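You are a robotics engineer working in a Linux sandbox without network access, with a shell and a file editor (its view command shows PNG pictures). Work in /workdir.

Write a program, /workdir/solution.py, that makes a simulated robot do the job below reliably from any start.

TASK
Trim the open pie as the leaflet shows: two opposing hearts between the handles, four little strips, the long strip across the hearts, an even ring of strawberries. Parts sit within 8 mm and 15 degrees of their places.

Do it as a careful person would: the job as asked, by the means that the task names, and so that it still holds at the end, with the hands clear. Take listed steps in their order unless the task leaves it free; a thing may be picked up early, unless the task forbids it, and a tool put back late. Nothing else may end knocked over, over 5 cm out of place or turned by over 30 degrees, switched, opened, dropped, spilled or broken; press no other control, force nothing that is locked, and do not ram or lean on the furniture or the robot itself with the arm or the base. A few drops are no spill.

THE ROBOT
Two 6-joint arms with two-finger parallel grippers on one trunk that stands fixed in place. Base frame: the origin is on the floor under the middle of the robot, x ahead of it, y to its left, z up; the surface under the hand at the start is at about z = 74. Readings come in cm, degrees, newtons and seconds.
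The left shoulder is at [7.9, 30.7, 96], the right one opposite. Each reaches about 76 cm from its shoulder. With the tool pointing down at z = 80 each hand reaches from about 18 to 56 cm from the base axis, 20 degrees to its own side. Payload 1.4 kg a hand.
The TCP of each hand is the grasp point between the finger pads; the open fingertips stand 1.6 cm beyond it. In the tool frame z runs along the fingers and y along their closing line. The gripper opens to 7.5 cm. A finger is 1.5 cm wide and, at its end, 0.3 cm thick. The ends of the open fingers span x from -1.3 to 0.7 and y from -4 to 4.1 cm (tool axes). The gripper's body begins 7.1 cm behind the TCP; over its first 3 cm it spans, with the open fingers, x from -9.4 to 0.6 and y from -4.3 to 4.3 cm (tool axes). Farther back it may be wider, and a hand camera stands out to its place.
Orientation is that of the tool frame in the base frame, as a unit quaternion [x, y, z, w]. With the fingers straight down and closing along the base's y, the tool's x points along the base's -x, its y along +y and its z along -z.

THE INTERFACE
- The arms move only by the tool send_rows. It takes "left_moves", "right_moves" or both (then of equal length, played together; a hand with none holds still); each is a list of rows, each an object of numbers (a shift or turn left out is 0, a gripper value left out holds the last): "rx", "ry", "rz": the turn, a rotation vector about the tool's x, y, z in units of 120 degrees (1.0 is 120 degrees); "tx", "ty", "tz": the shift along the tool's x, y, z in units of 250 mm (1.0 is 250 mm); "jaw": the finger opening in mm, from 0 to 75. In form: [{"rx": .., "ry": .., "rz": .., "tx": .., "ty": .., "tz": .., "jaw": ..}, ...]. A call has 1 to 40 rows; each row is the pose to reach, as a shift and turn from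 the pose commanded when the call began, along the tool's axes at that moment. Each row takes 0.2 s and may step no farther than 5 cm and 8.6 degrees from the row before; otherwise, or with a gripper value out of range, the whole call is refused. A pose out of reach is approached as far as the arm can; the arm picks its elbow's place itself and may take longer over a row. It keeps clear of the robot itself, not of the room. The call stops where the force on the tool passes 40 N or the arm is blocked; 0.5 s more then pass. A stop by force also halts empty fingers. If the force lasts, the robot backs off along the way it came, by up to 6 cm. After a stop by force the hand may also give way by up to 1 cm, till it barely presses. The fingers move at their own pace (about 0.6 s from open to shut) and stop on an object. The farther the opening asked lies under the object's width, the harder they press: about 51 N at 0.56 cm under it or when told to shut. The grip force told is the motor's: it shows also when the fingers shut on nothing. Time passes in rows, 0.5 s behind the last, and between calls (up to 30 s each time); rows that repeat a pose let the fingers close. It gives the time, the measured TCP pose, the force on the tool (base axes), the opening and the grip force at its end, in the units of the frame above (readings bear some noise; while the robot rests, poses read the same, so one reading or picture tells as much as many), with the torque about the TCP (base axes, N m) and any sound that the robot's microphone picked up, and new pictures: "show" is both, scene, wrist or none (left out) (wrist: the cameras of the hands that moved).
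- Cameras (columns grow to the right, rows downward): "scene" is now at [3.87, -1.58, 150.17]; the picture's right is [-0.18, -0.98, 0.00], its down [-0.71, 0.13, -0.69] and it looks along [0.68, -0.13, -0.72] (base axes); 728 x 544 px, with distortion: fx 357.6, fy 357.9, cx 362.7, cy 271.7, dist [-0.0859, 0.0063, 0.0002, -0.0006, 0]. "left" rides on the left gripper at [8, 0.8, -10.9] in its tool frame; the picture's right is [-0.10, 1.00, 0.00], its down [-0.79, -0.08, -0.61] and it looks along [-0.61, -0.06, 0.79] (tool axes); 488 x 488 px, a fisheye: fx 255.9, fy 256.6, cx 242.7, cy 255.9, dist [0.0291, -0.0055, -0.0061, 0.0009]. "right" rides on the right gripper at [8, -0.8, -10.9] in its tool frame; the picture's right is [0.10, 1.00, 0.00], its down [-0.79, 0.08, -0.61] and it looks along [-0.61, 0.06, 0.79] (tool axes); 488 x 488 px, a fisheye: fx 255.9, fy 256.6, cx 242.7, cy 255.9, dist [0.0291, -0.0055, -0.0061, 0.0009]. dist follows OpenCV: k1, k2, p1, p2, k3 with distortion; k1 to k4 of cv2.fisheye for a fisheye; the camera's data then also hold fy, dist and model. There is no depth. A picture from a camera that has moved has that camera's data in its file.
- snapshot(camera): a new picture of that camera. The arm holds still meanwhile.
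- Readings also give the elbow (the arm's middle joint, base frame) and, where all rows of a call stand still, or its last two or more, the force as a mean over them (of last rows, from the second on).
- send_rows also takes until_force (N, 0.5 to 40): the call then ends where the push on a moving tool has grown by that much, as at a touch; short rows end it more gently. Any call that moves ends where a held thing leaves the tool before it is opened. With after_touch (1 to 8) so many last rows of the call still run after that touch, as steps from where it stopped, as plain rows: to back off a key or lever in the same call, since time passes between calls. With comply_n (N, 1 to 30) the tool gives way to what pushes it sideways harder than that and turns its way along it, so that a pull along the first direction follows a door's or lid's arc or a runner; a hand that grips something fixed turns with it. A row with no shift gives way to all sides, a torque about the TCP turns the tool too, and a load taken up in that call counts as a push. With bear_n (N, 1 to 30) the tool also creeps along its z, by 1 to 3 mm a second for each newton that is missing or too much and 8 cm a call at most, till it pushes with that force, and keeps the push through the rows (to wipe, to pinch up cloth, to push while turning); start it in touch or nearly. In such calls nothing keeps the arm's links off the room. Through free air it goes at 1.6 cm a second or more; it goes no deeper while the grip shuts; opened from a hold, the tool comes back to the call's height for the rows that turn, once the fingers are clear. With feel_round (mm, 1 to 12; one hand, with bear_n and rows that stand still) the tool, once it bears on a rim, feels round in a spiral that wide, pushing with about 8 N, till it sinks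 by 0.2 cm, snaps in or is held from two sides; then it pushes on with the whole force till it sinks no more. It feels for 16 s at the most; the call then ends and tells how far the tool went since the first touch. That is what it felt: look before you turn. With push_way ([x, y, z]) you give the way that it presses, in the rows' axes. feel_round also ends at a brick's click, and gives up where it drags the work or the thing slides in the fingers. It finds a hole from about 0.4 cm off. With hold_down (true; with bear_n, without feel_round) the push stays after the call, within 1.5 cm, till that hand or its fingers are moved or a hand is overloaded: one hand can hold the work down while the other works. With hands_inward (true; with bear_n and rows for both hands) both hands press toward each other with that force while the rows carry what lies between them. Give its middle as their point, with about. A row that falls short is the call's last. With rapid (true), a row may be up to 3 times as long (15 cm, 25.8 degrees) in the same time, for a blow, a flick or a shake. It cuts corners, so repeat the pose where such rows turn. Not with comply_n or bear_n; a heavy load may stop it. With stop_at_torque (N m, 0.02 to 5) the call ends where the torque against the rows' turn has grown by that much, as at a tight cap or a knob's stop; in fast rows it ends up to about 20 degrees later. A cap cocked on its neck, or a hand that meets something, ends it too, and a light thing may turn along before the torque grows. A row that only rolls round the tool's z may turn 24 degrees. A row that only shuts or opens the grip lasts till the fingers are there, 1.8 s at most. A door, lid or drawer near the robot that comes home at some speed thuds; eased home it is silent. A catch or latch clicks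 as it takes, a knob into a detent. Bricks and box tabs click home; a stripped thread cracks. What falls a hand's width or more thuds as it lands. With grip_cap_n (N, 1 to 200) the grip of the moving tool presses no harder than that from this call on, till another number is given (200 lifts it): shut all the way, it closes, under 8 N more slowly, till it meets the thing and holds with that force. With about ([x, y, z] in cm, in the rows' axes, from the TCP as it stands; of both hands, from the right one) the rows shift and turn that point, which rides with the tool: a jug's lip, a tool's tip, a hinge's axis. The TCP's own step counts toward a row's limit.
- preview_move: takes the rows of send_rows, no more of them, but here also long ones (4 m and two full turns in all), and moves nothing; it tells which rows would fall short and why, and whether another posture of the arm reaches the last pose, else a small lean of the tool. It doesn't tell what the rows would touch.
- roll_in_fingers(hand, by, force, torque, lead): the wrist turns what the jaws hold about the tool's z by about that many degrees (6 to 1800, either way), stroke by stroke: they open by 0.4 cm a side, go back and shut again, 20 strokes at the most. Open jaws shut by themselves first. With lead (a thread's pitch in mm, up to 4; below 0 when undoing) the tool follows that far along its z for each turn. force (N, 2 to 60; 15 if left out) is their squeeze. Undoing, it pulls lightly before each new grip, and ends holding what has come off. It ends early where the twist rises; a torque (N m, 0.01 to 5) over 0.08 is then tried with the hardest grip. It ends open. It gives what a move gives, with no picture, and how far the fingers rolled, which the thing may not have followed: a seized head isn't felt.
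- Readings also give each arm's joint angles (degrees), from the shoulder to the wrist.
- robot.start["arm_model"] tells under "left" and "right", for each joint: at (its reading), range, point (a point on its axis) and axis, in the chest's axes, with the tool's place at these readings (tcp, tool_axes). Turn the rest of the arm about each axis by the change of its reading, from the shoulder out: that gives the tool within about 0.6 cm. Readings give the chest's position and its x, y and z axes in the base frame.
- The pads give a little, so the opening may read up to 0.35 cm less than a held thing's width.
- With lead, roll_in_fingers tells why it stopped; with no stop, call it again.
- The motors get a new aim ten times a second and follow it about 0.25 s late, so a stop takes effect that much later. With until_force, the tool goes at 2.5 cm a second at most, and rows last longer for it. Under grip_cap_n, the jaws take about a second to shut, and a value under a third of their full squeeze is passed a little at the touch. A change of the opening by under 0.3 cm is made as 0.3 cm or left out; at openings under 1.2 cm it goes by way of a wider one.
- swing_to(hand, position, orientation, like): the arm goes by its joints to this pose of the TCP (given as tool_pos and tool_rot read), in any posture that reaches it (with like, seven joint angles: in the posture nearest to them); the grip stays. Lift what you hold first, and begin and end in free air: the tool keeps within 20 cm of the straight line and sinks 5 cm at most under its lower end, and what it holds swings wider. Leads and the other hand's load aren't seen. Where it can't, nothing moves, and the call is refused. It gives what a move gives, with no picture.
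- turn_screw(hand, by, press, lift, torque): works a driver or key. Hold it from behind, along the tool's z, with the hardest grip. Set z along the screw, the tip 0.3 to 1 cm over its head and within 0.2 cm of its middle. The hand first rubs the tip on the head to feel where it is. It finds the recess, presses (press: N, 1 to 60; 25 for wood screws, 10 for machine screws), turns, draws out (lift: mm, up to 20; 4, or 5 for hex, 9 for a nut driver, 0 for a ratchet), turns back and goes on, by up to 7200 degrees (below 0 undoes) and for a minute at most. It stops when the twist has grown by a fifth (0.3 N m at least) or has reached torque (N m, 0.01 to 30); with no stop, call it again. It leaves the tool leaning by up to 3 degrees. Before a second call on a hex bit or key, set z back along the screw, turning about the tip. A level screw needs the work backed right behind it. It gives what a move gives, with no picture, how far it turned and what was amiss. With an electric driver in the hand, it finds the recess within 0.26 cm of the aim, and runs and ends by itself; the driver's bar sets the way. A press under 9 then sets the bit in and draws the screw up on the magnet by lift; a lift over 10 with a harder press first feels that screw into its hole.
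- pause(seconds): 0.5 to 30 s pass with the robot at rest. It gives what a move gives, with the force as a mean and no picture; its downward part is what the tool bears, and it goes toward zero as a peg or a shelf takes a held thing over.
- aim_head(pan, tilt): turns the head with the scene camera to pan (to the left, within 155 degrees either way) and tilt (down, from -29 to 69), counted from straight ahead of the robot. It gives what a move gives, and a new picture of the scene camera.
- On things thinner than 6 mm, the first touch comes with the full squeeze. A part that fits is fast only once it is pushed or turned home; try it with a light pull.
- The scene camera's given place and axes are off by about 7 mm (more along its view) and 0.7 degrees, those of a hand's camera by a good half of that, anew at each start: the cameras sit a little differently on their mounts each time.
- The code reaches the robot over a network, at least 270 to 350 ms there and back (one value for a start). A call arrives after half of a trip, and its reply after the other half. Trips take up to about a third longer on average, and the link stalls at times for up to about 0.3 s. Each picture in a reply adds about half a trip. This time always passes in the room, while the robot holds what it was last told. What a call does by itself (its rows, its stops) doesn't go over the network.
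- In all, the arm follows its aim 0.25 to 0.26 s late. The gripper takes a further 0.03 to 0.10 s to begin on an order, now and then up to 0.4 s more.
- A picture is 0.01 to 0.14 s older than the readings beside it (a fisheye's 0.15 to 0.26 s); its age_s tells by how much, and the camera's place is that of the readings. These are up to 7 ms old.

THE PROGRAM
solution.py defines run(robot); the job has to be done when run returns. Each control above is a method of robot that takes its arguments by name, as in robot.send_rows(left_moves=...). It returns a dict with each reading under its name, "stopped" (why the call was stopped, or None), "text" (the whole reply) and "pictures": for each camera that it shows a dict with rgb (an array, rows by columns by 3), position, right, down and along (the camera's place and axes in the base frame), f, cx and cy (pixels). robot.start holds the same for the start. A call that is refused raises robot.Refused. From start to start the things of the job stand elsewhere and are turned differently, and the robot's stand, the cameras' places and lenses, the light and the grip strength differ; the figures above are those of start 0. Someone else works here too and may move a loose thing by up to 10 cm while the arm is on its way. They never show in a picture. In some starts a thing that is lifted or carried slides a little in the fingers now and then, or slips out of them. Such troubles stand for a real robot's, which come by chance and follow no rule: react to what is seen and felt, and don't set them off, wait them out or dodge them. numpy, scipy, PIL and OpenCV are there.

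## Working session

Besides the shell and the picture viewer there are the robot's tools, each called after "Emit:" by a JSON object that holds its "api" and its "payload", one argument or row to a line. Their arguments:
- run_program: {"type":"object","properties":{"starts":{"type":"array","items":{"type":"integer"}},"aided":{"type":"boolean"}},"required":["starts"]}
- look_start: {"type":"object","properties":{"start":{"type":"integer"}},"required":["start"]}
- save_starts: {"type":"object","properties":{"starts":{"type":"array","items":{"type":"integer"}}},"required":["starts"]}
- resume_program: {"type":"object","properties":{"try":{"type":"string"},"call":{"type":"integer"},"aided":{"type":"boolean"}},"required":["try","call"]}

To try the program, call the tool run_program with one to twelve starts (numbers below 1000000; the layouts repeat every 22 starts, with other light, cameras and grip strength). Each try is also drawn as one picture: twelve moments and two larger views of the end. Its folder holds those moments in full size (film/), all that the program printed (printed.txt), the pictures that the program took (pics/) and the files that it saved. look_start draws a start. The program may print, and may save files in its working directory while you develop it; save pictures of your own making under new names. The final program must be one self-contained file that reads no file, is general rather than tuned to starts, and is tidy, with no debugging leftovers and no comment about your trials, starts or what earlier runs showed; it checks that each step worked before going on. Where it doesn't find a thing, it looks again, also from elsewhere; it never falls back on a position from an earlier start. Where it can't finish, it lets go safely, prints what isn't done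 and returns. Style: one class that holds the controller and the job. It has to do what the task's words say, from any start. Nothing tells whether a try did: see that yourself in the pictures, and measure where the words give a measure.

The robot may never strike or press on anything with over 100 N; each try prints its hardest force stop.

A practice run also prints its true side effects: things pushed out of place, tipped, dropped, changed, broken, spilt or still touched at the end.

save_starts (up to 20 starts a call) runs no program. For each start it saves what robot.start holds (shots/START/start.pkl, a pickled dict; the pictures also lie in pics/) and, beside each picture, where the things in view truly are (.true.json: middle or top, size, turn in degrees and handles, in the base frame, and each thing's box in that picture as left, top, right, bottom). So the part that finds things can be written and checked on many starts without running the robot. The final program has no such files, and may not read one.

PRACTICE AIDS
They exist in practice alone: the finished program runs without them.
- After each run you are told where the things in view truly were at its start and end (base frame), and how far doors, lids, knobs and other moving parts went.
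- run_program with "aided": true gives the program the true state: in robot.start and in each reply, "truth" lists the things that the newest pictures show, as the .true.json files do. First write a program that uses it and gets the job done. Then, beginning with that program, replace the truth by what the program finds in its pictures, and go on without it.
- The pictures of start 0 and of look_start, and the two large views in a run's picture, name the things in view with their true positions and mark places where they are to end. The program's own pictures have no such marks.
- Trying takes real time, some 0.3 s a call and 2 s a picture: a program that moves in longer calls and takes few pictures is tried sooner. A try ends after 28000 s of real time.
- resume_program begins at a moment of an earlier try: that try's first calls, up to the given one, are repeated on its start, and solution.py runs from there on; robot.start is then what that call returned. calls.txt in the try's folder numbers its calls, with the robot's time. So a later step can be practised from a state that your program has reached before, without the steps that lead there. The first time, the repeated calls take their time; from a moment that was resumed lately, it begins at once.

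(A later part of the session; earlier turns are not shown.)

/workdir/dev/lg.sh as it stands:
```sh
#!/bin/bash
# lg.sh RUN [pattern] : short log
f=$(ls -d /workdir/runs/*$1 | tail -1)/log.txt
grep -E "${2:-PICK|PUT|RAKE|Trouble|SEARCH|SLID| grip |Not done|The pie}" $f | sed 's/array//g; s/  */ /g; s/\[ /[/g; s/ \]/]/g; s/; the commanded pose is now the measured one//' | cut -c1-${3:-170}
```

Emit:
{"api": "run_program", "payload": {
  "starts": [403,2005,2093,2068,2030,2070,2042,2067,2064,2059]
}}

```text
start 403: the program ran to its end; ended at 1212 s after 467 calls; force stops 0; side effects: none; picture: runs/066_start403/film.png
truly, at the start (base frame, cm): thick pastry heart middle [57.1, 29.7, 75.2], turned -47.0 degrees; thick pastry heart middle [54.3, 22.6, 75.2], turned -88.0 degrees; little pastry strip middle [46.9, 34.4, 75.2], turned -10.0 degrees; little pastry strip middle [46.4, 29.7, 75.2], turned -2.0 degrees; little pastry strip middle [44.6, 25.4, 75.2], turned 141.0 degrees; little pastry strip middle [45.3, 20.4, 75.2], turned -2.0 degrees; long pastry strip middle [48.4, 15.0, 75.2], turned -4.0 degrees; hulled strawberry middle [67.3, -51.7, 75.7], turned 14.0 degrees; hulled strawberry middle [77.7, -37.9, 75.7], turned -135.0 degrees; hulled strawberry middle [32.0, -52.6, 75.7], turned 6.0 degrees; hulled strawberry middle [74.4, -29.2, 75.7], turned 15.0 degrees; hulled strawberry middle [41.2, -51.6, 75.7], turned -8.0 degrees; hulled strawberry middle [57.6, -61.3, 75.7], turned -56.0 degrees; hulled strawberry middle [58.5, -30.0, 76.5], turned 92.0 degrees; hulled strawberry middle [49.4, -49.9, 76.5], turned 47.0 degrees; hulled strawberry middle [54.1, -35.7, 76.5], turned -156.0 degrees
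truly, at the end (base frame, cm): thick pastry heart middle [59.5, -7.7, 78.7], turned -86.0 degrees; thick pastry heart middle [60.0, -13.2, 78.7], turned 93.0 degrees; little pastry strip middle [54.8, -8.0, 78.7], turned -117.0 degrees; little pastry strip middle [54.9, -13.3, 78.7], turned -58.0 degrees; little pastry strip middle [64.8, -13.1, 78.7], turned 64.0 degrees; little pastry strip middle [64.5, -7.5, 78.7], turned -58.0 degrees; long pastry strip middle [59.6, -10.4, 79.5], turned -87.0 degrees; hulled strawberry middle [54.5, -3.1, 80.0], turned 152.0 degrees; hulled strawberry middle [51.3, -13.6, 80.0], turned -175.0 degrees; hulled strawberry middle [60.1, -19.6, 80.0], turned -54.0 degrees; hulled strawberry middle [54.9, -17.6, 80.0], turned 78.0 degrees; hulled strawberry middle [65.3, -17.5, 80.0], turned -35.0 degrees; hulled strawberry middle [51.3, -8.3, 80.0], turned -54.0 degrees; hulled strawberry middle [64.5, -2.9, 80.0], turned -161.0 degrees; hulled strawberry middle [59.3, -1.4, 80.0], turned 155.0 degrees; hulled strawberry middle [68.3, -7.2, 80.0], turned -93.0 degrees
The pie is trimmed.
TRUE? own max miss 0.46 pie [ 60.7  -10.43] 92.4 home [61.78 -9.97 74.01]
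real 1374 s, cpu 45 s

start 2005: the program ran to its end; ended at 1092 s after 401 calls; force stops 0; side effects: none; picture: runs/066_start2005/film.png
truly, at the start (base frame, cm): thick pastry heart middle [57.8, 35.4, 75.2], turned -117.0 degrees; thick pastry heart middle [55.0, 27.5, 75.2], turned -101.0 degrees; little pastry strip middle [50.5, 40.6, 75.2], turned -23.0 degrees; little pastry strip middle [48.9, 36.2, 75.2], turned -15.0 degrees; little pastry strip middle [47.4, 31.7, 75.2], turned -23.0 degrees; little pastry strip middle [45.8, 27.3, 75.2], turned -15.0 degrees; long pastry strip middle [45.5, 20.7, 75.2], turned 133.0 degrees; hulled strawberry middle [52.1, -44.5, 76.5], turned -139.0 degrees; hulled strawberry middle [71.8, -39.6, 75.7], turned 129.0 degrees; hulled strawberry middle [64.5, -40.4, 76.5], turned -166.0 degrees; hulled strawberry middle [72.3, -29.7, 75.7], turned -141.0 degrees; hulled strawberry middle [28.1, -29.7, 75.7], turned -14.0 degrees; hulled strawberry middle [49.7, -51.3, 75.7], turned -38.0 degrees; hulled strawberry middle [38.8, -46.8, 75.7], turned -65.0 degrees; hulled strawberry middle [61.2, -33.6, 76.5], turned -80.0 degrees; hulled strawberry middle [35.5, -38.4, 75.7], turned -142.0 degrees
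truly, at the end (base frame, cm): thick pastry heart middle [59.5, -7.9, 78.7], turned 91.0 degrees; thick pastry heart middle [59.7, -1.9, 78.7], turned -89.0 degrees; little pastry strip middle [54.8, -7.6, 78.7], turned 120.0 degrees; little pastry strip middle [54.8, -2.2, 78.7], turned -118.0 degrees; little pastry strip middle [64.4, -7.6, 78.7], turned -118.0 degrees; little pastry strip middle [64.5, -2.0, 78.7], turned 119.0 degrees; long pastry strip middle [59.6, -4.8, 79.5], turned 91.0 degrees; hulled strawberry middle [65.0, 2.4, 80.0], turned -125.0 degrees; hulled strawberry middle [50.9, -2.0, 80.0], turned 128.0 degrees; hulled strawberry middle [59.7, -13.7, 80.0], turned -92.0 degrees; hulled strawberry middle [54.5, 2.3, 80.0], turned -157.0 degrees; hulled strawberry middle [68.2, -7.4, 80.0], turned -104.0 degrees; hulled strawberry middle [51.1, -7.8, 80.0], turned 80.0 degrees; hulled strawberry middle [59.4, 4.2, 80.0], turned 40.0 degrees; hulled strawberry middle [68.3, -1.8, 80.0], turned -50.0 degrees; hulled strawberry middle [65.1, -12.1, 80.0], turned 157.0 degrees
The pie is trimmed.
TRUE? own max miss 0.31 pie [60.44 -6.34] 89.4 home [61.7  -6.61 74.  ]
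real 1275 s, cpu 42 s

start 2093: the program ran to its end; ended at 1061 s after 394 calls; force stops 0; side effects: none; picture: runs/066_start2093/film.png
truly, at the start (base frame, cm): thick pastry heart middle [57.8, 35.4, 75.2], turned -117.0 degrees; thick pastry heart middle [55.0, 27.5, 75.2], turned -101.0 degrees; little pastry strip middle [50.5, 40.6, 75.2], turned -23.0 degrees; little pastry strip middle [48.9, 36.2, 75.2], turned -15.0 degrees; little pastry strip middle [47.4, 31.7, 75.2], turned -23.0 degrees; little pastry strip middle [45.8, 27.3, 75.2], turned -15.0 degrees; long pastry strip middle [45.5, 20.7, 75.2], turned 133.0 degrees; hulled strawberry middle [52.1, -44.5, 76.5], turned -139.0 degrees; hulled strawberry middle [71.8, -39.6, 75.7], turned 129.0 degrees; hulled strawberry middle [64.5, -40.4, 76.5], turned -166.0 degrees; hulled strawberry middle [72.3, -29.7, 75.7], turned -141.0 degrees; hulled strawberry middle [28.1, -29.7, 75.7], turned -14.0 degrees; hulled strawberry middle [49.7, -51.3, 75.7], turned -38.0 degrees; hulled strawberry middle [38.8, -46.8, 75.7], turned -65.0 degrees; hulled strawberry middle [61.2, -33.6, 76.5], turned -80.0 degrees; hulled strawberry middle [35.5, -38.4, 75.7], turned -142.0 degrees
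truly, at the end (base frame, cm): thick pastry heart middle [59.7, -8.1, 78.7], turned 91.0 degrees; thick pastry heart middle [59.8, -2.2, 78.7], turned -90.0 degrees; little pastry strip middle [55.0, -7.8, 78.7], turned 119.0 degrees; little pastry strip middle [55.0, -2.4, 78.7], turned -119.0 degrees; little pastry strip middle [64.5, -7.8, 78.7], turned -119.0 degrees; little pastry strip middle [64.6, -2.3, 78.7], turned 119.0 degrees; long pastry strip middle [59.6, -5.0, 79.5], turned 90.0 degrees; hulled strawberry middle [68.3, -2.3, 80.0], turned -109.0 degrees; hulled strawberry middle [51.4, -7.8, 80.0], turned 173.0 degrees; hulled strawberry middle [54.5, 2.1, 80.0], turned 178.0 degrees; hulled strawberry middle [51.6, -2.3, 80.0], turned -157.0 degrees; hulled strawberry middle [65.0, -12.1, 80.0], turned -90.0 degrees; hulled strawberry middle [59.8, -13.9, 80.0], turned 80.0 degrees; hulled strawberry middle [59.6, 4.1, 80.0], turned 84.0 degrees; hulled strawberry middle [65.1, 2.0, 80.0], turned -92.0 degrees; hulled strawberry middle [68.4, -7.9, 80.0], turned -172.0 degrees
The pie is trimmed.
TRUE? own max miss 0.33 pie [61.21 -5.71] 89.2 home [62.36 -5.74 74.01]
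real 1237 s, cpu 39 s

start 2068: the program ran to its end; ended at 1195 s after 449 calls; force stops 0; side effects: none; picture: runs/066_start2068/film.png
truly, at the start (base frame, cm): thick pastry heart middle [54.6, 26.0, 75.2], turned 99.0 degrees; thick pastry heart middle [51.4, 17.1, 75.2], turned -90.0 degrees; little pastry strip middle [44.4, 29.2, 75.2], turned -12.0 degrees; little pastry strip middle [43.7, 24.5, 75.2], turned -4.0 degrees; little pastry strip middle [42.0, 20.9, 75.2], turned -34.0 degrees; little pastry strip middle [42.4, 15.2, 75.2], turned -4.0 degrees; long pastry strip middle [45.2, 9.7, 75.2], turned -6.0 degrees; hulled strawberry middle [68.6, -54.0, 75.7], turned 51.0 degrees; hulled strawberry middle [37.2, -33.3, 75.7], turned -60.0 degrees; hulled strawberry middle [72.6, -48.3, 75.7], turned 127.0 degrees; hulled strawberry middle [49.0, -51.1, 76.5], turned 86.0 degrees; hulled strawberry middle [28.8, -32.9, 75.7], turned -19.0 degrees; hulled strawberry middle [48.7, -64.0, 75.7], turned 172.0 degrees; hulled strawberry middle [54.9, -43.3, 76.5], turned 178.0 degrees; hulled strawberry middle [71.7, -61.1, 75.7], turned 73.0 degrees; hulled strawberry middle [35.6, -21.1, 75.7], turned -87.0 degrees
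truly, at the end (base frame, cm): thick pastry heart middle [59.6, -17.8, 78.7], turned 93.0 degrees; thick pastry heart middle [59.3, -12.0, 78.7], turned -85.0 degrees; little pastry strip middle [54.4, -12.3, 78.7], turned -116.0 degrees; little pastry strip middle [54.6, -17.7, 78.7], turned -58.0 degrees; little pastry strip middle [64.0, -11.8, 78.7], turned -58.0 degrees; little pastry strip middle [64.2, -17.2, 78.7], turned -116.0 degrees; long pastry strip middle [59.3, -15.0, 79.5], turned 93.0 degrees; hulled strawberry middle [53.6, -7.8, 80.0], turned 40.0 degrees; hulled strawberry middle [64.2, -7.2, 80.0], turned 138.0 degrees; hulled strawberry middle [50.5, -12.5, 80.0], turned 112.0 degrees; hulled strawberry middle [67.9, -11.5, 80.0], turned 164.0 degrees; hulled strawberry middle [65.0, -21.7, 80.0], turned -75.0 degrees; hulled strawberry middle [59.0, -5.7, 80.0], turned 145.0 degrees; hulled strawberry middle [59.8, -23.6, 80.0], turned -102.0 degrees; hulled strawberry middle [51.2, -18.0, 80.0], turned 60.0 degrees; hulled strawberry middle [68.1, -17.0, 80.0], turned -114.0 degrees
The pie is trimmed.
TRUE? own max miss 0.43 pie [ 60.01 -13.82] 93.3 home [ 61.6  -14.06  74.01]
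real 1360 s, cpu 45 s

start 2030: the program ran to its end; ended at 1138 s after 426 calls; force stops 0; side effects: none; picture: runs/066_start2030/film.png
truly, at the start (base frame, cm): thick pastry heart middle [57.4, 37.6, 75.2], turned -157.0 degrees; thick pastry heart middle [58.3, 28.4, 75.2], turned -87.0 degrees; little pastry strip middle [50.6, 39.9, 75.2], turned -9.0 degrees; little pastry strip middle [50.2, 35.2, 75.2], turned -1.0 degrees; little pastry strip middle [48.2, 32.1, 75.2], turned 0.0 degrees; little pastry strip middle [49.4, 25.9, 75.2], turned -1.0 degrees; long pastry strip middle [52.6, 20.6, 75.2], turned -3.0 degrees; hulled strawberry middle [53.9, -52.8, 75.7], turned 118.0 degrees; hulled strawberry middle [30.2, -37.5, 75.7], turned 61.0 degrees; hulled strawberry middle [32.5, -18.3, 75.7], turned -9.0 degrees; hulled strawberry middle [52.4, -42.4, 76.5], turned 147.0 degrees; hulled strawberry middle [76.8, -32.5, 75.7], turned -138.0 degrees; hulled strawberry middle [77.5, -26.8, 75.7], turned -138.0 degrees; hulled strawberry middle [65.1, -27.6, 76.5], turned -54.0 degrees; hulled strawberry middle [39.9, -19.5, 75.7], turned -160.0 degrees; hulled strawberry middle [71.1, -36.5, 75.7], turned 151.0 degrees
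truly, at the end (base frame, cm): thick pastry heart middle [60.1, -8.0, 78.7], turned 92.0 degrees; thick pastry heart middle [59.8, -2.1, 78.7], turned -87.0 degrees; little pastry strip middle [64.6, -2.2, 78.7], turned -59.0 degrees; little pastry strip middle [54.9, -2.5, 78.7], turned -117.0 degrees; little pastry strip middle [54.9, -8.0, 78.7], turned -59.0 degrees; little pastry strip middle [64.7, -7.6, 78.7], turned 63.0 degrees; long pastry strip middle [59.7, -5.2, 79.5], turned -88.0 degrees; hulled strawberry middle [54.8, -12.4, 80.0], turned 179.0 degrees; hulled strawberry middle [60.0, -13.9, 80.0], turned 3.0 degrees; hulled strawberry middle [65.1, 2.3, 80.0], turned -67.0 degrees; hulled strawberry middle [68.7, -7.5, 80.0], turned 166.0 degrees; hulled strawberry middle [51.0, -2.5, 80.0], turned -150.0 degrees; hulled strawberry middle [51.7, -8.2, 80.0], turned -169.0 degrees; hulled strawberry middle [68.3, -1.7, 80.0], turned -67.0 degrees; hulled strawberry middle [65.5, -12.1, 80.0], turned 112.0 degrees; hulled strawberry middle [54.3, 1.8, 80.0], turned 108.0 degrees
The pie is trimmed.
TRUE? own max miss 0.32 pie [60.4  -5.32] 91.3 home [61.55 -5.44 74.  ]
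real 1337 s, cpu 43 s

start 2070: the program ran to its end; ended at 1117 s after 418 calls; force stops 0; side effects: none; picture: runs/066_start2070/film.png
truly, at the start (base frame, cm): thick pastry heart middle [54.9, 43.0, 75.2], turned -112.0 degrees; thick pastry heart middle [51.2, 35.6, 75.2], turned -98.0 degrees; little pastry strip middle [46.0, 48.5, 75.2], turned -20.0 degrees; little pastry strip middle [44.7, 44.0, 75.2], turned -12.0 degrees; little pastry strip middle [43.4, 39.4, 75.2], turned -20.0 degrees; little pastry strip middle [42.0, 34.9, 75.2], turned -12.0 degrees; long pastry strip middle [44.1, 29.1, 75.2], turned -14.0 degrees; hulled strawberry middle [70.2, -23.6, 75.7], turned 51.0 degrees; hulled strawberry middle [58.3, -16.9, 76.5], turned -105.0 degrees; hulled strawberry middle [44.3, -8.1, 75.7], turned 87.0 degrees; hulled strawberry middle [39.7, -28.5, 75.7], turned 177.0 degrees; hulled strawberry middle [72.0, -18.4, 75.7], turned -178.0 degrees; hulled strawberry middle [57.5, -47.7, 75.7], turned 7.0 degrees; hulled strawberry middle [43.3, -38.9, 75.7], turned -131.0 degrees; hulled strawberry middle [33.4, -22.1, 75.7], turned 68.0 degrees; hulled strawberry middle [50.3, -17.1, 76.5], turned 162.0 degrees
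truly, at the end (base frame, cm): thick pastry heart middle [60.0, 8.3, 78.7], turned -88.0 degrees; thick pastry heart middle [60.1, 2.5, 78.7], turned 91.0 degrees; little pastry strip middle [64.8, 2.8, 78.7], turned -116.0 degrees; little pastry strip middle [64.8, 8.2, 78.7], turned -60.0 degrees; little pastry strip middle [55.1, 8.1, 78.7], turned -118.0 degrees; little pastry strip middle [55.2, 2.5, 78.7], turned -59.0 degrees; long pastry strip middle [60.0, 5.3, 79.5], turned -88.0 degrees; hulled strawberry middle [51.6, 2.5, 80.0], turned 37.0 degrees; hulled strawberry middle [68.7, 2.9, 80.0], turned -103.0 degrees; hulled strawberry middle [60.3, -3.5, 80.0], turned 118.0 degrees; hulled strawberry middle [59.9, 14.6, 80.0], turned 177.0 degrees; hulled strawberry middle [51.9, 7.9, 80.0], turned 153.0 degrees; hulled strawberry middle [54.5, 12.5, 80.0], turned 98.0 degrees; hulled strawberry middle [54.8, -2.0, 80.0], turned -10.0 degrees; hulled strawberry middle [68.5, 8.4, 80.0], turned 114.0 degrees; hulled strawberry middle [65.3, -1.8, 80.0], turned 149.0 degrees
The pie is trimmed.
TRUE? own max miss 0.45 pie [61.09  4.28] 91.0 home [61.94  3.74 74.01]
real 1286 s, cpu 43 s

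start 2042: the program ran to its end; ended at 1322 s after 500 calls; force stops 0; side effects: none; picture: runs/066_start2042/film.png
truly, at the start (base frame, cm): thick pastry heart middle [60.9, 38.2, 75.2], turned -124.0 degrees; thick pastry heart middle [61.7, 29.2, 75.2], turned -87.0 degrees; little pastry strip middle [54.0, 40.7, 75.2], turned -9.0 degrees; little pastry strip middle [53.6, 36.1, 75.2], turned -1.0 degrees; little pastry strip middle [53.2, 31.4, 75.2], turned -9.0 degrees; little pastry strip middle [52.8, 26.7, 75.2], turned -1.0 degrees; long pastry strip middle [55.9, 21.4, 75.2], turned -3.0 degrees; hulled strawberry middle [44.1, -13.9, 75.7], turned -17.0 degrees; hulled strawberry middle [56.0, -17.4, 75.2], turned -2.0 degrees; hulled strawberry middle [37.7, -26.5, 75.7], turned -166.0 degrees; hulled strawberry middle [50.2, -29.6, 76.5], turned -16.0 degrees; hulled strawberry middle [70.8, -33.0, 75.7], turned -177.0 degrees; hulled strawberry middle [44.0, -40.3, 75.7], turned -33.0 degrees; hulled strawberry middle [63.1, -44.0, 76.5], turned -82.0 degrees; hulled strawberry middle [61.2, -21.6, 76.5], turned 11.0 degrees; hulled strawberry middle [56.7, -50.3, 75.7], turned -22.0 degrees
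truly, at the end (base frame, cm): thick pastry heart middle [59.6, -3.0, 78.7], turned 90.0 degrees; thick pastry heart middle [60.0, 2.5, 78.7], turned -89.0 degrees; little pastry strip middle [54.7, -2.8, 78.7], turned -60.0 degrees; little pastry strip middle [54.9, 2.7, 78.7], turned -118.0 degrees; little pastry strip middle [64.4, -2.8, 78.7], turned -119.0 degrees; little pastry strip middle [64.6, 2.7, 78.7], turned -61.0 degrees; long pastry strip middle [59.6, -0.1, 79.5], turned -90.0 degrees; hulled strawberry middle [65.0, 7.0, 80.0], turned 30.0 degrees; hulled strawberry middle [51.1, -2.8, 80.0], turned 1.0 degrees; hulled strawberry middle [64.9, -7.3, 80.0], turned 120.0 degrees; hulled strawberry middle [68.3, -2.7, 80.0], turned 0.0 degrees; hulled strawberry middle [51.3, 2.3, 80.0], turned -149.0 degrees; hulled strawberry middle [59.6, 9.0, 80.0], turned 56.0 degrees; hulled strawberry middle [54.6, -7.3, 80.0], turned -38.0 degrees; hulled strawberry middle [68.1, 2.8, 80.0], turned 41.0 degrees; hulled strawberry middle [59.6, -8.9, 80.0], turned 67.0 degrees
Trouble: stopped in row 6 (left hand): the arm was blocked (hand on something outside); the commanded pose is 
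The pie is trimmed.
TRUE? own max miss 0.36 pie [59.6  -1.14] 89.7 home [60.9  -1.16 74.04]
real 1524 s, cpu 52 s

start 2067: the program ran to its end; ended at 1137 s after 429 calls; force stops 0; side effects: none; picture: runs/066_start2067/film.png
truly, at the start (base frame, cm): thick pastry heart middle [52.3, 35.3, 75.2], turned -77.0 degrees; thick pastry heart middle [58.2, 26.1, 75.2], turned 48.0 degrees; little pastry strip middle [43.3, 34.6, 75.2], turned 17.0 degrees; little pastry strip middle [45.0, 30.2, 75.2], turned 25.0 degrees; little pastry strip middle [46.7, 25.8, 75.2], turned 17.0 degrees; little pastry strip middle [48.4, 21.4, 75.2], turned 25.0 degrees; long pastry strip middle [53.5, 18.0, 75.2], turned 23.0 degrees; hulled strawberry middle [59.9, -58.0, 75.7], turned 63.0 degrees; hulled strawberry middle [43.0, -26.2, 75.7], turned -52.0 degrees; hulled strawberry middle [72.8, -27.4, 75.7], turned -90.0 degrees; hulled strawberry middle [67.9, -31.9, 75.7], turned -176.0 degrees; hulled strawberry middle [61.9, -41.6, 76.5], turned -154.0 degrees; hulled strawberry middle [42.3, -20.7, 75.7], turned -59.0 degrees; hulled strawberry middle [40.7, -32.0, 75.7], turned -134.0 degrees; hulled strawberry middle [55.1, -40.2, 76.5], turned 64.0 degrees; hulled strawberry middle [60.2, -47.9, 76.5], turned -58.0 degrees
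truly, at the end (base frame, cm): thick pastry heart middle [60.0, -2.4, 78.7], turned -89.0 degrees; thick pastry heart middle [60.0, -8.3, 78.7], turned 91.0 degrees; little pastry strip middle [54.8, -2.6, 78.7], turned 62.0 degrees; little pastry strip middle [55.2, -8.3, 78.7], turned -60.0 degrees; little pastry strip middle [64.9, -7.9, 78.7], turned 62.0 degrees; little pastry strip middle [64.6, -2.6, 78.7], turned -60.0 degrees; long pastry strip middle [60.0, -5.2, 79.5], turned -89.0 degrees; hulled strawberry middle [51.7, -8.2, 80.0], turned 94.0 degrees; hulled strawberry middle [65.3, -12.4, 80.0], turned -81.0 degrees; hulled strawberry middle [51.4, -2.6, 80.0], turned -43.0 degrees; hulled strawberry middle [54.7, 1.7, 80.0], turned 156.0 degrees; hulled strawberry middle [60.0, 3.8, 80.0], turned -107.0 degrees; hulled strawberry middle [68.7, -7.9, 80.0], turned -133.0 degrees; hulled strawberry middle [68.4, -2.2, 80.0], turned -58.0 degrees; hulled strawberry middle [65.3, 2.0, 80.0], turned 108.0 degrees; hulled strawberry middle [55.0, -12.5, 80.0], turned -13.0 degrees
Trouble: a berry slipped out of the fingers
Trouble: a pose was out of reach
The pie is trimmed.
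TRUE? own max miss 0.26 pie [61.52 -4.53] 91.3 home [62.53 -4.34 74.02]
real 1306 s, cpu 50 s

start 2064: the program ran to its end; ended at 1151 s after 439 calls; force stops 0; side effects: none; picture: runs/066_start2064/film.png
truly, at the start (base frame, cm): thick pastry heart middle [60.9, 38.2, 75.2], turned -124.0 degrees; thick pastry heart middle [61.7, 29.2, 75.2], turned -87.0 degrees; little pastry strip middle [54.0, 40.7, 75.2], turned -9.0 degrees; little pastry strip middle [53.6, 36.1, 75.2], turned -1.0 degrees; little pastry strip middle [53.2, 31.4, 75.2], turned -9.0 degrees; little pastry strip middle [52.8, 26.7, 75.2], turned -1.0 degrees; long pastry strip middle [55.9, 21.4, 75.2], turned -3.0 degrees; hulled strawberry middle [44.1, -13.9, 75.7], turned -17.0 degrees; hulled strawberry middle [56.0, -17.4, 75.2], turned -2.0 degrees; hulled strawberry middle [37.7, -26.5, 75.7], turned -166.0 degrees; hulled strawberry middle [50.2, -29.6, 76.5], turned -16.0 degrees; hulled strawberry middle [70.8, -33.0, 75.7], turned -177.0 degrees; hulled strawberry middle [44.0, -40.3, 75.7], turned -33.0 degrees; hulled strawberry middle [63.1, -44.0, 76.5], turned -82.0 degrees; hulled strawberry middle [61.2, -21.6, 76.5], turned 11.0 degrees; hulled strawberry middle [56.7, -50.3, 75.7], turned -22.0 degrees
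truly, at the end (base frame, cm): thick pastry heart middle [59.7, -3.1, 78.7], turned 90.0 degrees; thick pastry heart middle [60.2, 2.5, 78.7], turned -88.0 degrees; little pastry strip middle [55.0, -3.1, 78.7], turned -61.0 degrees; little pastry strip middle [55.0, 2.8, 78.7], turned -119.0 degrees; little pastry strip middle [64.5, -3.0, 78.7], turned -119.0 degrees; little pastry strip middle [64.6, 2.4, 78.7], turned 119.0 degrees; long pastry strip middle [59.9, -0.5, 79.5], turned -91.0 degrees; hulled strawberry middle [65.2, 7.1, 80.0], turned -1.0 degrees; hulled strawberry middle [51.5, -3.0, 80.0], turned 8.0 degrees; hulled strawberry middle [59.9, -9.4, 80.0], turned 104.0 degrees; hulled strawberry middle [68.4, -3.1, 80.0], turned -1.0 degrees; hulled strawberry middle [51.6, 2.6, 80.0], turned -163.0 degrees; hulled strawberry middle [65.2, -7.4, 80.0], turned 26.0 degrees; hulled strawberry middle [60.1, 8.7, 80.0], turned -22.0 degrees; hulled strawberry middle [68.6, 2.5, 80.0], turned 27.0 degrees; hulled strawberry middle [54.7, 7.0, 80.0], turned 68.0 degrees
The pie is trimmed.
TRUE? own max miss 0.35 pie [59.35 -0.23] 89.1 home [60.4  -0.06 74.02]
real 1363 s, cpu 51 s

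start 2059: the program ran to its end; ended at 1286 s after 476 calls; force stops 0; side effects: none; picture: runs/066_start2059/film.png
truly, at the start (base frame, cm): thick pastry heart middle [57.5, 39.9, 75.2], turned -94.0 degrees; thick pastry heart middle [58.1, 31.5, 75.2], turned -78.0 degrees; little pastry strip middle [48.7, 41.8, 75.2], turned 0.0 degrees; little pastry strip middle [49.0, 37.1, 75.2], turned 8.0 degrees; little pastry strip middle [49.3, 32.4, 75.2], turned 0.0 degrees; little pastry strip middle [49.7, 27.7, 75.2], turned 8.0 degrees; long pastry strip middle [53.6, 22.9, 75.2], turned 6.0 degrees; hulled strawberry middle [34.3, -21.3, 75.7], turned 87.0 degrees; hulled strawberry middle [65.0, -53.4, 75.7], turned 149.0 degrees; hulled strawberry middle [60.0, -41.8, 76.5], turned -128.0 degrees; hulled strawberry middle [40.7, -38.0, 75.7], turned -84.0 degrees; hulled strawberry middle [45.9, 4.7, 75.7], turned -76.0 degrees; hulled strawberry middle [47.3, -30.0, 75.7], turned 91.0 degrees; hulled strawberry middle [72.5, -25.8, 76.5], turned 141.0 degrees; hulled strawberry middle [67.6, -32.8, 76.5], turned 159.0 degrees; hulled strawberry middle [47.6, -3.3, 75.7], turned -52.0 degrees
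truly, at the end (base frame, cm): thick pastry heart middle [64.9, -2.9, 78.7], turned 89.0 degrees; thick pastry heart middle [65.2, 2.8, 78.7], turned -92.0 degrees; little pastry strip middle [60.2, 2.6, 78.7], turned -120.0 degrees; little pastry strip middle [60.1, -2.5, 78.7], turned -62.0 degrees; little pastry strip middle [69.7, -3.0, 78.7], turned -120.0 degrees; little pastry strip middle [69.9, 2.4, 78.7], turned 118.0 degrees; long pastry strip middle [65.1, -0.2, 79.5], turned -91.0 degrees; hulled strawberry middle [73.6, 2.5, 80.0], turned 130.0 degrees; hulled strawberry middle [57.2, 2.8, 80.0], turned 148.0 degrees; hulled strawberry middle [65.2, 9.0, 80.0], turned -70.0 degrees; hulled strawberry middle [64.9, -9.0, 80.0], turned 20.0 degrees; hulled strawberry middle [70.5, 6.9, 80.0], turned -137.0 degrees; hulled strawberry middle [70.1, -7.2, 80.0], turned 179.0 degrees; hulled strawberry middle [56.7, -2.7, 80.0], turned 153.0 degrees; hulled strawberry middle [59.8, -7.1, 80.0], turned -171.0 degrees; hulled strawberry middle [73.3, -2.9, 80.0], turned -143.0 degrees
The pie is trimmed.
TRUE? own max miss 0.57 pie [65.54 -0.31] 88.8 home [66.33 -0.27 74.03]
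real 1449 s, cpu 47 s
```

```bash
cd /workdir && grep -n -B8 -A22 "slipped" runs/066_start2067/log.txt | sed 's/  */ /g' | cut -c1-190; echo ------; grep -n -B6 -A6 "out of reach" runs/066_start2067/log.txt | sed 's/  */ /g' | cut -c1-190;  echo ------; grep -n -B8 -A8 "Trouble" runs/066_start2042/log.txt | sed 's/  */ /g' | cut -c1-220; echo -----; bash dev/lg.sh 066_start2059 "PUT|SLID|MOVE" 130 | tail -22; tail -22 runs/066_start2059/log.txt | sed 's/  */ /g'
```

```text
280-344 885.2 PUT berry12 seen [36.85 -7.9 79.99] yaw 1 off [ 0.01 -0.01 -0.01] miss 10 0.02 0 
281-344 885.2 PICK berry15 right cost 12.3 at [ 74.47 -26.82 75.69] to [36.71 -2.32 80. ] tilt 58/58 slant 0.31 w 2.76 jaw 3.4 q [ 5. 63. 63. -7. 17. 31.]
282-345 892.4 look right pick 0.1s cam [-0.01 -0.06 0.01 -0.11 -0.26 -0.15] seen 1 
283-346 894.9 look right pick 0.1s cam [-0.01 0. 0. -0. -0.03 -0.03] seen 1 
284-350 902.8 settled [-0.02 0.1 0.02]
285-353 906.8 grip True w2.76 299/2 270/11 (270/12)
286-354 909.5 look right pick 0.0s cam [ 0.01 -0.01 -0.01 0.01 0.02 0.02] seen 0 held False [0. 0. 0. 0. 0. 0.]
287-356 912.3 letgo 2.7 0.1
288:Trouble: a berry slipped out of the fingers
289-357 913.8 SEARCH berry15
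290-358 917.5 look right put 0.0s cam [ 0.06 -0.07 -0. 0.13 0.09 0.07] seen 1 +berry15
291-358 917.5 PICK berry15 right cost 14.8 at [ 74.94 -26.55 75.7 ] to [36.71 -2.32 80. ] tilt 58/58 slant 0.31 w 2.76 jaw 3.4 q [ 5. 63. 61. -6. 17. 31.]
292-359 923.0 look right pick 0.0s cam [ 0.07 -0. -0.03 0.03 0.14 0.1 ] seen 1 
293-360 925.5 look right pick 0.0s cam [ 0.05 0.12 0.13 -0.28 -0.03 0.1 ] seen 1 
294-363 931.5 settled [-0.01 -0.09 -0.01]
295-366 935.6 grip True w2.76 299/0 273/19 (273/15)
296-367 938.2 look right pick 0.0s cam [-0.01 -0.01 -0.01 0.02 -0.02 -0.03] seen 1 held True [-0.01 0.17 -0.02 0.05 0.84 0.27]
297-Trouble: a pose was out of reach
298-370 950.4 look right put 0.2s cam [-0.04 0.07 -0. -0.13 -0.17 -0.02] seen 3 pie held True [ 0.21 0.2 -0.35 -0.24 3.4 1.65]
299-371 953.2 look right put 0.1s cam [ 0.01 -0.02 -0. 0.03 0.04 0. ] seen 2 held True [-0. 0.01 0. 0.08 -0.13 -0.32]
300-372 955.2 settled [ 0.04 -0.02 -0.02]
301-372 955.2 letgo 2.7 1.0
302-374 959.3 look right put 0.1s cam [ 0.02 0.03 0.08 -0.03 -0.2 0.18] seen 3 
303-374 959.3 PUT berry15 seen [30.81 11.2 75.68] yaw 76 off [-0.19 -0.8 -0.27] 
304-374 959.3 PICK berry15 left cost 4.5 at [30.81 11.2 75.68] to [36.73 -2.26 80. ] tilt 26/26 slant 0.00 w 2.79 jaw 3.5 q [-35. 23. 121. 22. 19. 53.]
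305-378 978.7 look left pick 0.1s cam [ 0.03 0.08 -0.04 0.05 -0.06 0.21] seen 6 pie
306-379 981.2 look left pick 0.1s cam [ 0.06 0.04 0.03 -0.17 0.04 0.11] seen 5 
307-380 983.5 settled [-0.1 -0.03 0.06]
308-383 987.5 grip True w2.79 302/1 273/17 (273/15)
309-384 990.1 look left pick 0.1s cam [-0.04 -0.02 -0.01 0.21 -0.18 -0.1 ] seen 7 pie held True [-0.06 0.01 0.04 0.03 -0.66 0.07]
310-385 993.9 look left put 0.6s cam [-0.03 0. -0.08 -0.02 0.33 -0.07] seen 13 pie held False [0. 0. 0. 0. 0. 0.]
------
291-358 917.5 PICK berry15 right cost 14.8 at [ 74.94 -26.55 75.7 ] to [36.71 -2.32 80. ] tilt 58/58 slant 0.31 w 2.76 jaw 3.4 q [ 5. 63. 61. -6. 17. 31.]
292-359 923.0 look right pick 0.0s cam [ 0.07 -0. -0.03 0.03 0.14 0.1 ] seen 1 
293-360 925.5 look right pick 0.0s cam [ 0.05 0.12 0.13 -0.28 -0.03 0.1 ] seen 1 
294-363 931.5 settled [-0.01 -0.09 -0.01]
295-366 935.6 grip True w2.76 299/0 273/19 (273/15)
296-367 938.2 look right pick 0.0s cam [-0.01 -0.01 -0.01 0.02 -0.02 -0.03] seen 1 held True [-0.01 0.17 -0.02 0.05 0.84 0.27]
297:Trouble: a pose was out of reach
298-370 950.4 look right put 0.2s cam [-0.04 0.07 -0. -0.13 -0.17 -0.02] seen 3 pie held True [ 0.21 0.2 -0.35 -0.24 3.4 1.65]
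299-371 953.2 look right put 0.1s cam [ 0.01 -0.02 -0. 0.03 0.04 0. ] seen 2 held True [-0. 0.01 0. 0.08 -0.13 -0.32]
300-372 955.2 settled [ 0.04 -0.02 -0.02]
301-372 955.2 letgo 2.7 1.0
302-374 959.3 look right put 0.1s cam [ 0.02 0.03 0.08 -0.03 -0.2 0.18] seen 3 
303-374 959.3 PUT berry15 seen [30.81 11.2 75.68] yaw 76 off [-0.19 -0.8 -0.27] 
------
87- 98 288.6 loaded (array([59.3 , 13.3 , 78.21]), array([-1. , 0.8, 1.7, 8.1, 1.9, -0.3]), array([-7.4, 0.5, 0. ])) (array([ 58.98, -15.65, 78.11]), array([ 1.1, 0.3, 1.7, 7.2, -1.5, 0.2]), array([-6.6, -0.2, 0. ]))
88- 99 290.7 loaded (array([58.75, 13.42, 78.25]), array([-1.2, 1.1, 1.9, 8.7, 2.1, -0.4]), array([-8.5, 0.5, 0. ])) (array([ 58.43, -15.59, 78.18]), array([ 1.1, 0.8, 1.8, 7.9, -1.7, 0.2]), array([-7.9, -0.3, 0. ]))
89-100 292.9 loaded (array([57.97, 13.4 , 78.32]), array([-1.3, 1.2, 2.4, 8.3, 2.5, -0.5]), array([-9.3, 0.4, -0. ])) (array([ 57.68, -15.61, 78.2 ]), array([ 1.2, 0.8, 2.1, 7.7, -1.8, 0.5]), array([-8.7, -0.4, 0. ]))
90-101 295.1 loaded (array([56.65, 13.35, 78.4 ]), array([-1.4, 1.6, 2.7, 8.8, 2.9, -0.7]), array([-10.2, 0.3, -0.2])) (array([ 56.28, -15.69, 78.29]), array([ 1.2, 1.3, 2.1, 8.3, -2.1, 0.6]), array([-9.7, -0.4, 0. ]))
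91-102 297.6 loaded (array([54.92, 13.47, 78.42]), array([-1.5, 1.7, 2.7, 9.4, 2.5, -1. ]), array([-10.5, 0.3, -0.3])) (array([ 54.53, -15.67, 78.4 ]), array([ 1.3, 1.5, 2.2, 9. , -2.6, 0.5]), array([-10.2, -0.4, -0.1]))
92-103 300.1 loaded (array([53.32, 13.45, 78.52]), array([-1.4, 1.7, 2.9, 9.5, 3.2, -0.9]), array([-10.5, 0.2, -0.4])) (array([ 52.96, -15.64, 78.49]), array([ 1.4, 1.6, 2.7, 9.3, -3.3, 0.6]), array([-10.5, -0.3, -0.3]))
93-104 302.6 loaded (array([51.84, 13.44, 78.61]), array([-1.6, 1.9, 2.8, 10. , 3.7, -1. ]), array([-10.5, 0.1, -0.6])) (array([ 51.43, -15.54, 78.62]), array([ 1.4, 1.9, 2.4, 9.8, -3.6, 0.5]), array([-10.5, -0.3, -0.5])
94-105 305.1 STOPPED stopped in row 6 (left hand): the arm was blocked (hand on something outside); the commanded pose is now the measured one
95:Trouble: stopped in row 6 (left hand): the arm was blocked (hand on something outside); the commanded pose is now the measured one
96-115 330.6 look scene slide 0.4s cam [-0. 0.01 0.01 0.01 0. 0. ] seen 17 pie +pie
97-115 330.6 SURVEYED [48.54 -1.18 74. ] 88.7 False 
98-115 330.6 MOVED PIE [48.54 -1.18 74. ] home [60.9 -1.16 74.04]
99-115 330.6 PICK heart0 left cost 1.9 at [61.91 28.15 75.2 ] to [48.61 1.72 78.7 ] tilt 31/30 slant -0.00 w 4.30 jaw 5.0 q [ 4. 66. 40. 54. 22. 39.]
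100-117 339.2 look left pick 0.1s cam [ 0.03 0.04 -0.11 0.19 0.36 0.12] seen 12 
101-118 342.0 look left pick 0.1s cam [-0.02 -0.06 0.07 -0.14 -0.14 -0.05] seen 7 
102-120 346.2 settled [-0.09 -0.12 0.04]
103-132 364.0 STOPPED stopped in row 2 (left hand): the held thing left the tool; the commanded pose is now the measured one
-----
159 460.5 PUT heart0 seen [50.14 2.91 78.72] yaw -92 off [-0.02 -0. 0.02] miss 1 0.05 1 
176 500.4 PUT heart1 seen [41.62 36.57 74.4] yaw -165 off [0.12 0.07 0.] 
190 534.9 PUT heart1 seen [49.87 -2.8 78.71] yaw 89 off [-0.1 0.05 0.01] miss 0 0.12 0 
213 582.8 PUT little_strip5 seen [54.93 2.51 78.7] yaw -62 off [-0.04 -0.18 -0.] miss 4 0.19 0 
228 619.0 PUT little_strip4 seen [54.74 -2.87 78.7] yaw -120 off [-0.13 -0.06 0.] miss 2 0.16 0 
244 658.8 PUT little_strip2 seen [45.12 2.81 78.71] yaw -121 off [-0.14 -0.08 0.01] miss 5 0.17 1 
259 695.7 PUT little_strip3 seen [44.98 -2.35 78.71] yaw -63 off [-0.16 0.24 0.01] miss 3 0.31 1 
281 740.0 PUT long_strip6 seen [50.09 -0.06 79.49] yaw -92 off [0.02 -0.09 -0.01] miss 6 0.11 1 
296 776.1 PUT berry12 seen [58.54 2.58 79.99] yaw -16 off [-0.13 -0.06 -0.01] miss 15 0.16 0 
311 819.7 PUT berry9 seen [58.29 -2.92 79.95] yaw 14 off [-0.29 -0. -0.05] miss 14 0.33 0 
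325 860.5 PUT berry14 seen [55.45 7.18 79.98] yaw -46 off [-0.1 -0.04 -0.02] miss 16 0.11 0 
339 901.5 PUT berry10 UNSEEN [55.23 -7.17 80.] yaw 89 off [-0.02 0.18 0.] miss 13 0.18 0 
355 943.6 PUT berry16 seen [50.28 9.12 80.] yaw 59 off [-0.01 0.07 -0.] miss 7 0.07 0 
367 977.1 PUT berry8 UNSEEN [49.96 -8.81 80.] yaw 74 off [0.04 0.12 0.] miss 12 0.13 0 
385 1027.7 PUT berry15 seen [45.03 7.53 79.97] yaw 29 off [0.06 0.09 -0.03] miss 8 0.10 0 
399 1064.1 PUT berry7 seen [44.64 -7.05 80.] yaw 29 off [-0.04 0.06 -0.] miss 11 0.07 0 
423 1117.9 PUT berry13 seen [41.95 3.05 80.] yaw -16 off [0.33 0.04 -0.] miss 9 0.34 0 
435 1149.6 PUT berry11 seen [41.57 -2.6 79.98] yaw 14 off [0.07 -0.04 -0.02] miss 10 0.08 0 
440 1172.7 MOVE PIE way_home
440 1172.7 SLIDE 15.216727230217295 [50.11 0.04 74.01] 88.80634634599151
466 1242.3 SLID [65.39 -0.27 74.] 88.81846484376535 False 
471 1260.7 MOVED PIE [65.53 -0.25 74.] home [66.33 -0.27 74.03]
474 1275.8 look right 0.7s cam [ 0.01 -0.08 -0.05 0.26 -0.35 0.07] seen 17 pie
The pie is trimmed.
476 1285.6 pie [65.54 -0.31 74. ] yaw 89 None 
476 1285.6 heart0 [65.62 2.51 78.68] yaw -92 1 0.09 1
476 1285.6 heart1 [65.34 -3.17 78.7 ] yaw 88 0 0.15 1
476 1285.6 little_strip2 [60.58 2.48 78.69] yaw -121 5 0.17 1
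476 1285.6 little_strip3 [60.46 -2.74 78.67] yaw -62 3 0.27 1
476 1285.6 little_strip4 [70.18 -3.27 78.69] yaw -121 2 0.21 1
476 1285.6 little_strip5 [70.41 2.14 78.7 ] yaw -62 4 0.21 1
476 1285.6 long_strip6 [65.55 -0.4 79.46] yaw -92 6 0.10 1
476 1285.6 berry7 [60.21 -7.28 79.96] yaw 29 11 0.23 0
476 1285.6 berry8 [65.21 -9.22 80. ] yaw 74 12 0.17 0
476 1285.6 berry9 [73.68 -3.21 79.99] yaw 14 14 0.37 0
476 1285.6 berry10 [70.6 -7.49 79.98] yaw 89 13 0.22 0
476 1285.6 berry11 [57.13 -2.86 79.92] yaw 14 10 0.22 0
476 1285.6 berry12 [74.05 2.24 80. ] yaw -16 15 0.12 0
476 1285.6 berry13 [57.61 2.66 79.96] yaw -16 9 0.57 0
476 1285.6 berry14 [70.99 6.76 79.98] yaw -46 16 0.10 0
476 1285.6 berry15 [60.51 7.23 79.98] yaw 29 8 0.18 0
476 1285.6 berry16 [65.69 8.88 79.99] yaw 59 7 0.19 0
TRUE? own max miss 0.57 pie [65.54 -0.31] 88.8 home [66.33 -0.27 74.03]
real 1449 s, cpu 47 s
```

```bash
cd /workdir && sed -n 99,114p runs/066_start2042/log.txt | sed 's/  */ /g' | cut -c1-260; cat tmp/chk051.py | head -50; cat tmp/wide.py
```

```text
115 330.6 PICK heart0 left cost 1.9 at [61.91 28.15 75.2 ] to [48.61 1.72 78.7 ] tilt 31/30 slant -0.00 w 4.30 jaw 5.0 q [ 4. 66. 40. 54. 22. 39.]
117 339.2 look left pick 0.1s cam [ 0.03 0.04 -0.11 0.19 0.36 0.12] seen 12 
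118 342.0 look left pick 0.1s cam [-0.02 -0.06 0.07 -0.14 -0.14 -0.05] seen 7 
120 346.2 settled [-0.09 -0.12 0.04]
132 364.0 STOPPED stopped in row 2 (left hand): the held thing left the tool; the commanded pose is now the measured one
134 366.7 grip True w4.30 451/0 421/3 (421/4) 502/0 440/1 413/8 (413/9) 494/2 435/4 405/17 (405/23)
135 369.4 look left pick 0.1s cam [-0.06 -0.05 0.04 0.03 -0.05 -0.09] seen 12 held True [-0.09 0.02 0.01 0.05 0.34 -1.67]
137 374.9 look left put 0.1s cam [ 0.01 0.14 -0.06 -0.08 0.08 0.05] seen 9 pie held True [-0.09 0.02 -0.02 0.3 -0.06 -1.38]
138 377.6 look left put 0.1s cam [-0.02 0.04 0.02 -0.06 -0.04 0.08] seen 6 pie held True [-0.06 0.03 0. -0.28 -0.51 -1.08]
140 381.7 settled [ 0.06 -0.09 0.07]
140 381.7 letgo 4.05 0.9
142 385.8 look left put 0.1s cam [-0.04 -0.06 -0.03 0.1 0.11 -0.08] seen 8 pie
142 385.8 PUT heart0 seen [48.67 1.64 78.73] yaw -89 off [ 0.06 -0.09 0.03] miss 1 0.19 2 
142 385.8 PICK heart1 left cost 4.8 at [61.27 37.27 75.18] to [34.5 12. 74.4] tilt 26/26 slant -0.02 w 4.30 jaw 5.0 q [ 8. 62. 47. 47. -1. -9.]
143 391.6 look left pick 0.0s cam [ 0. -0.01 0.04 -0.04 -0.22 0.03] seen 6 
144 394.2 look left pick 0.0s cam [-0. 0.04 -0.01 -0.01 -0. -0.07] seen 5 
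import numpy as np
# hearts(2), little(4), long(1): x,y,yaw ; berries(9): x,y
D={
212:("59.9 -7.9 90 60.0 -2.1 -88 55.2 -2.2 -119 55.2 -7.7 119 64.7 -7.7 -119 64.6 -2.0 118 60.0 -4.9 -90","51.5 -7.6 68.6 -2.1 60.0 4.2 54.4 2.0 65.4 2.3 65.5 -12.2 54.9 -12.2 68.6 -7.6 60.1 -13.8"),
213:("59.7 -8.1 92 59.4 -2.1 -87 54.7 -2.5 63 54.8 -8.2 -59 64.3 -2.3 -59 64.5 -7.7 -117 59.6 -5.3 -88","50.8 -2.6 67.8 -1.9 51.3 -8.2 54.2 2.0 59.5 3.9 68.2 -7.4 59.8 -14.0 64.7 2.5 54.5 -12.5"),
214:("59.9 -18.1 91 60.0 -12.4 -89 55.2 -12.5 62 55.1 -18.0 -60 64.7 -12.4 -60 64.7 -17.9 -118 59.6 -15.2 90","51.5 -18.0 51.5 -12.5 68.7 -17.8 59.7 -6.2 65.5 -22.1 54.6 -7.8 68.6 -12.2 54.8 -22.5 60.0 -24.2"),
215:("60.0 -2.2 -89 59.9 -7.8 91 55.1 -2.4 -117 55.2 -7.7 -60 64.7 -2.1 -60 65.0 -7.6 -118 59.9 -4.9 -89","65.3 -12.1 60.2 -14.0 59.8 4.1 68.7 -2.0 54.8 -12.2 65.0 2.3 51.5 -2.4 55.0 2.1 52.0 -7.9"),
216:("60.1 2.4 -90 59.9 -3.3 90 55.2 -3.0 -62 55.3 2.7 -120 64.8 -2.9 -120 65.0 2.2 119 59.9 -0.3 -91","65.5 7.0 51.3 -2.8 65.4 -7.6 68.6 -3.0 51.8 2.4 60.2 8.9 54.6 -7.4 68.2 2.0 59.9 -9.1"),
217:("59.8 -8.2 90 59.9 -2.3 -90 54.9 -2.6 -118 54.9 -8.1 119 64.5 -8.0 -118 64.6 -2.5 -61 59.8 -5.2 -90","59.9 -14.1 59.7 4.0 54.7 -12.5 51.2 -2.4 65.0 -12.6 68.6 -2.5 65.0 1.8 54.5 1.9 51.5 -8.2"),
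218:("59.5 -12.1 -90 59.5 -17.9 91 54.5 -12.4 -119 54.7 -17.9 -60 64.2 -12.3 -60 64.2 -17.7 -118 59.4 -15.1 91","64.9 -22.3 68.1 -12.0 59.6 -24.0 59.5 -6.2 68.0 -17.8 54.3 -22.1 64.7 -7.5 51.0 -17.7 54.1 -7.8"),
219:("60.0 -2.2 -89 60.2 -8.1 92 55.2 -2.5 62 55.1 -8.1 -59 65.0 -2.4 -60 64.7 -7.7 62 59.9 -5.0 -89","51.6 -8.1 68.6 -7.6 51.8 -2.6 54.9 2.0 64.9 2.2 60.3 -14.1 65.5 -12.2 68.5 -2.1 54.9 -12.6"),
220:("59.5 -18.2 91 59.8 -12.7 -90 54.7 -12.7 -120 54.8 -18.2 -61 64.5 -12.7 -61 64.4 -18.2 -118 59.7 -15.4 90","54.7 -22.8 64.8 -8.2 51.2 -18.3 68.3 -12.5 65.2 -23.0 59.7 -24.3 59.7 -6.5 51.1 -12.8 68.4 -18.2"),
221:("59.7 -12.3 -90 59.7 -18.3 91 54.8 -12.6 -119 54.8 -18.0 -61 64.5 -18.0 61 64.6 -12.7 118 59.6 -15.3 -90","51.1 -17.9 54.3 -7.7 64.8 -22.5 54.2 -22.5 65.1 -7.8 59.7 -6.0 59.6 -24.1 68.2 -18.1 51.2 -12.2"),
230:("64.0 -13.7 85 64.7 -7.8 -94 59.3 -13.0 114 59.9 -7.5 -125 68.8 -13.9 55 69.6 -8.4 113 64.3 -10.7 -97","55.6 -12.6 59.8 -3.0 58.6 -17.2 70.2 -3.9 68.8 -18.5 65.4 -2.0 63.3 -19.9 72.4 -14.5 73.3 -8.8"),
231:("65.0 -2.0 -88 65.1 -7.8 91 60.1 -2.4 -117 60.4 -7.7 -59 69.6 -2.1 -60 69.9 -7.6 63 64.9 -5.1 -88","65.3 -13.8 56.2 -7.6 73.3 -1.7 56.2 -2.4 60.0 -12.2 73.6 -7.3 70.1 2.4 59.2 2.4 64.9 4.1"),
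}
from scipy.optimize import least_squares
des=[(-2.9,0,0),(2.9,0,180)]+[(2.75*u,4.87*v,-29*u*v) for u in(-1,1) for v in(-1,1)]+[(0,0,0)]+[(9*np.cos(a),9*np.sin(a),0) for a in np.arange(10)*np.pi/5]
des=np.array(des,float)
for s,(a,b) in D.items():
    a=np.array(a.split(),float).reshape(-1,3); b=np.array(b.split(),float).reshape(-1,2)
    P=np.vstack([a[:,:2],b])
    def place(p):
        c,sn=np.cos(np.radians(p[2])),np.sin(np.radians(p[2])); return des[:,:2]@np.array([[c,sn],[-sn,c]])+p[:2]
    p=np.r_[a[6,:2],-90.]; idx=np.argmin(np.linalg.norm(P[:,None]-place(p),axis=-1),1)
    p=least_squares(lambda p:(P-place(p)[idx]).ravel(),p).x
    e=np.linalg.norm(P-place(p)[idx],axis=1)
    ang=[((a[i,2]-p[2]-des[idx[i],2])+m/2)%m-m/2 for i,m in enumerate([360,360]+[180]*5)]
    miss=[i for i in range(17) if i not in idx]
    print(s,'fit',p.round(1),'distinct',len(set(idx)),'max pastry %.2f berry %.2f ang %.1f'%(e[:7].max(),e[7:].max(),np.abs(ang).max()),'unlisted place',place(p)[miss].round(1))
import sys,glob,json,cv2,numpy as np
run=sys.argv[1]; tiles=[]
for d in sorted(glob.glob(f'runs/{run}_start*')):
    f=sorted((p for p in glob.glob(d+'/pics/*.png') if 'scene' not in p),key=lambda p:int(p.split('/')[-1].split('_')[0]))[-1]
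    im=cv2.imread(f); b,g,r=[im[...,k].astype(int) for k in range(3)]
    m=((r>1.8*g)&(r>1.8*b)&(r>45)).astype(np.uint8); m=cv2.morphologyEx(m,cv2.MORPH_CLOSE,np.ones((15,15),np.uint8))
    n,l,st,c=cv2.connectedComponentsWithStats(m); k=1+np.argmax([st[i,4]/(1+np.hypot(*(c[i]-[244,200]))/60) for i in range(1,n)])
    x,y=c[k]; t=cv2.getRectSubPix(im,(380,300),(float(x),float(y))); t=cv2.resize(t,(450,360),interpolation=cv2.INTER_CUBIC)
    cv2.putText(t,d[-3:],(5,22),0,0.8,(0,255,255),2); tiles.append(t)
cv2.imwrite(f'tmp/wide_{run}.png',np.vstack([np.hstack(tiles[i:i+4]) for i in range(0,12,4)]))
```

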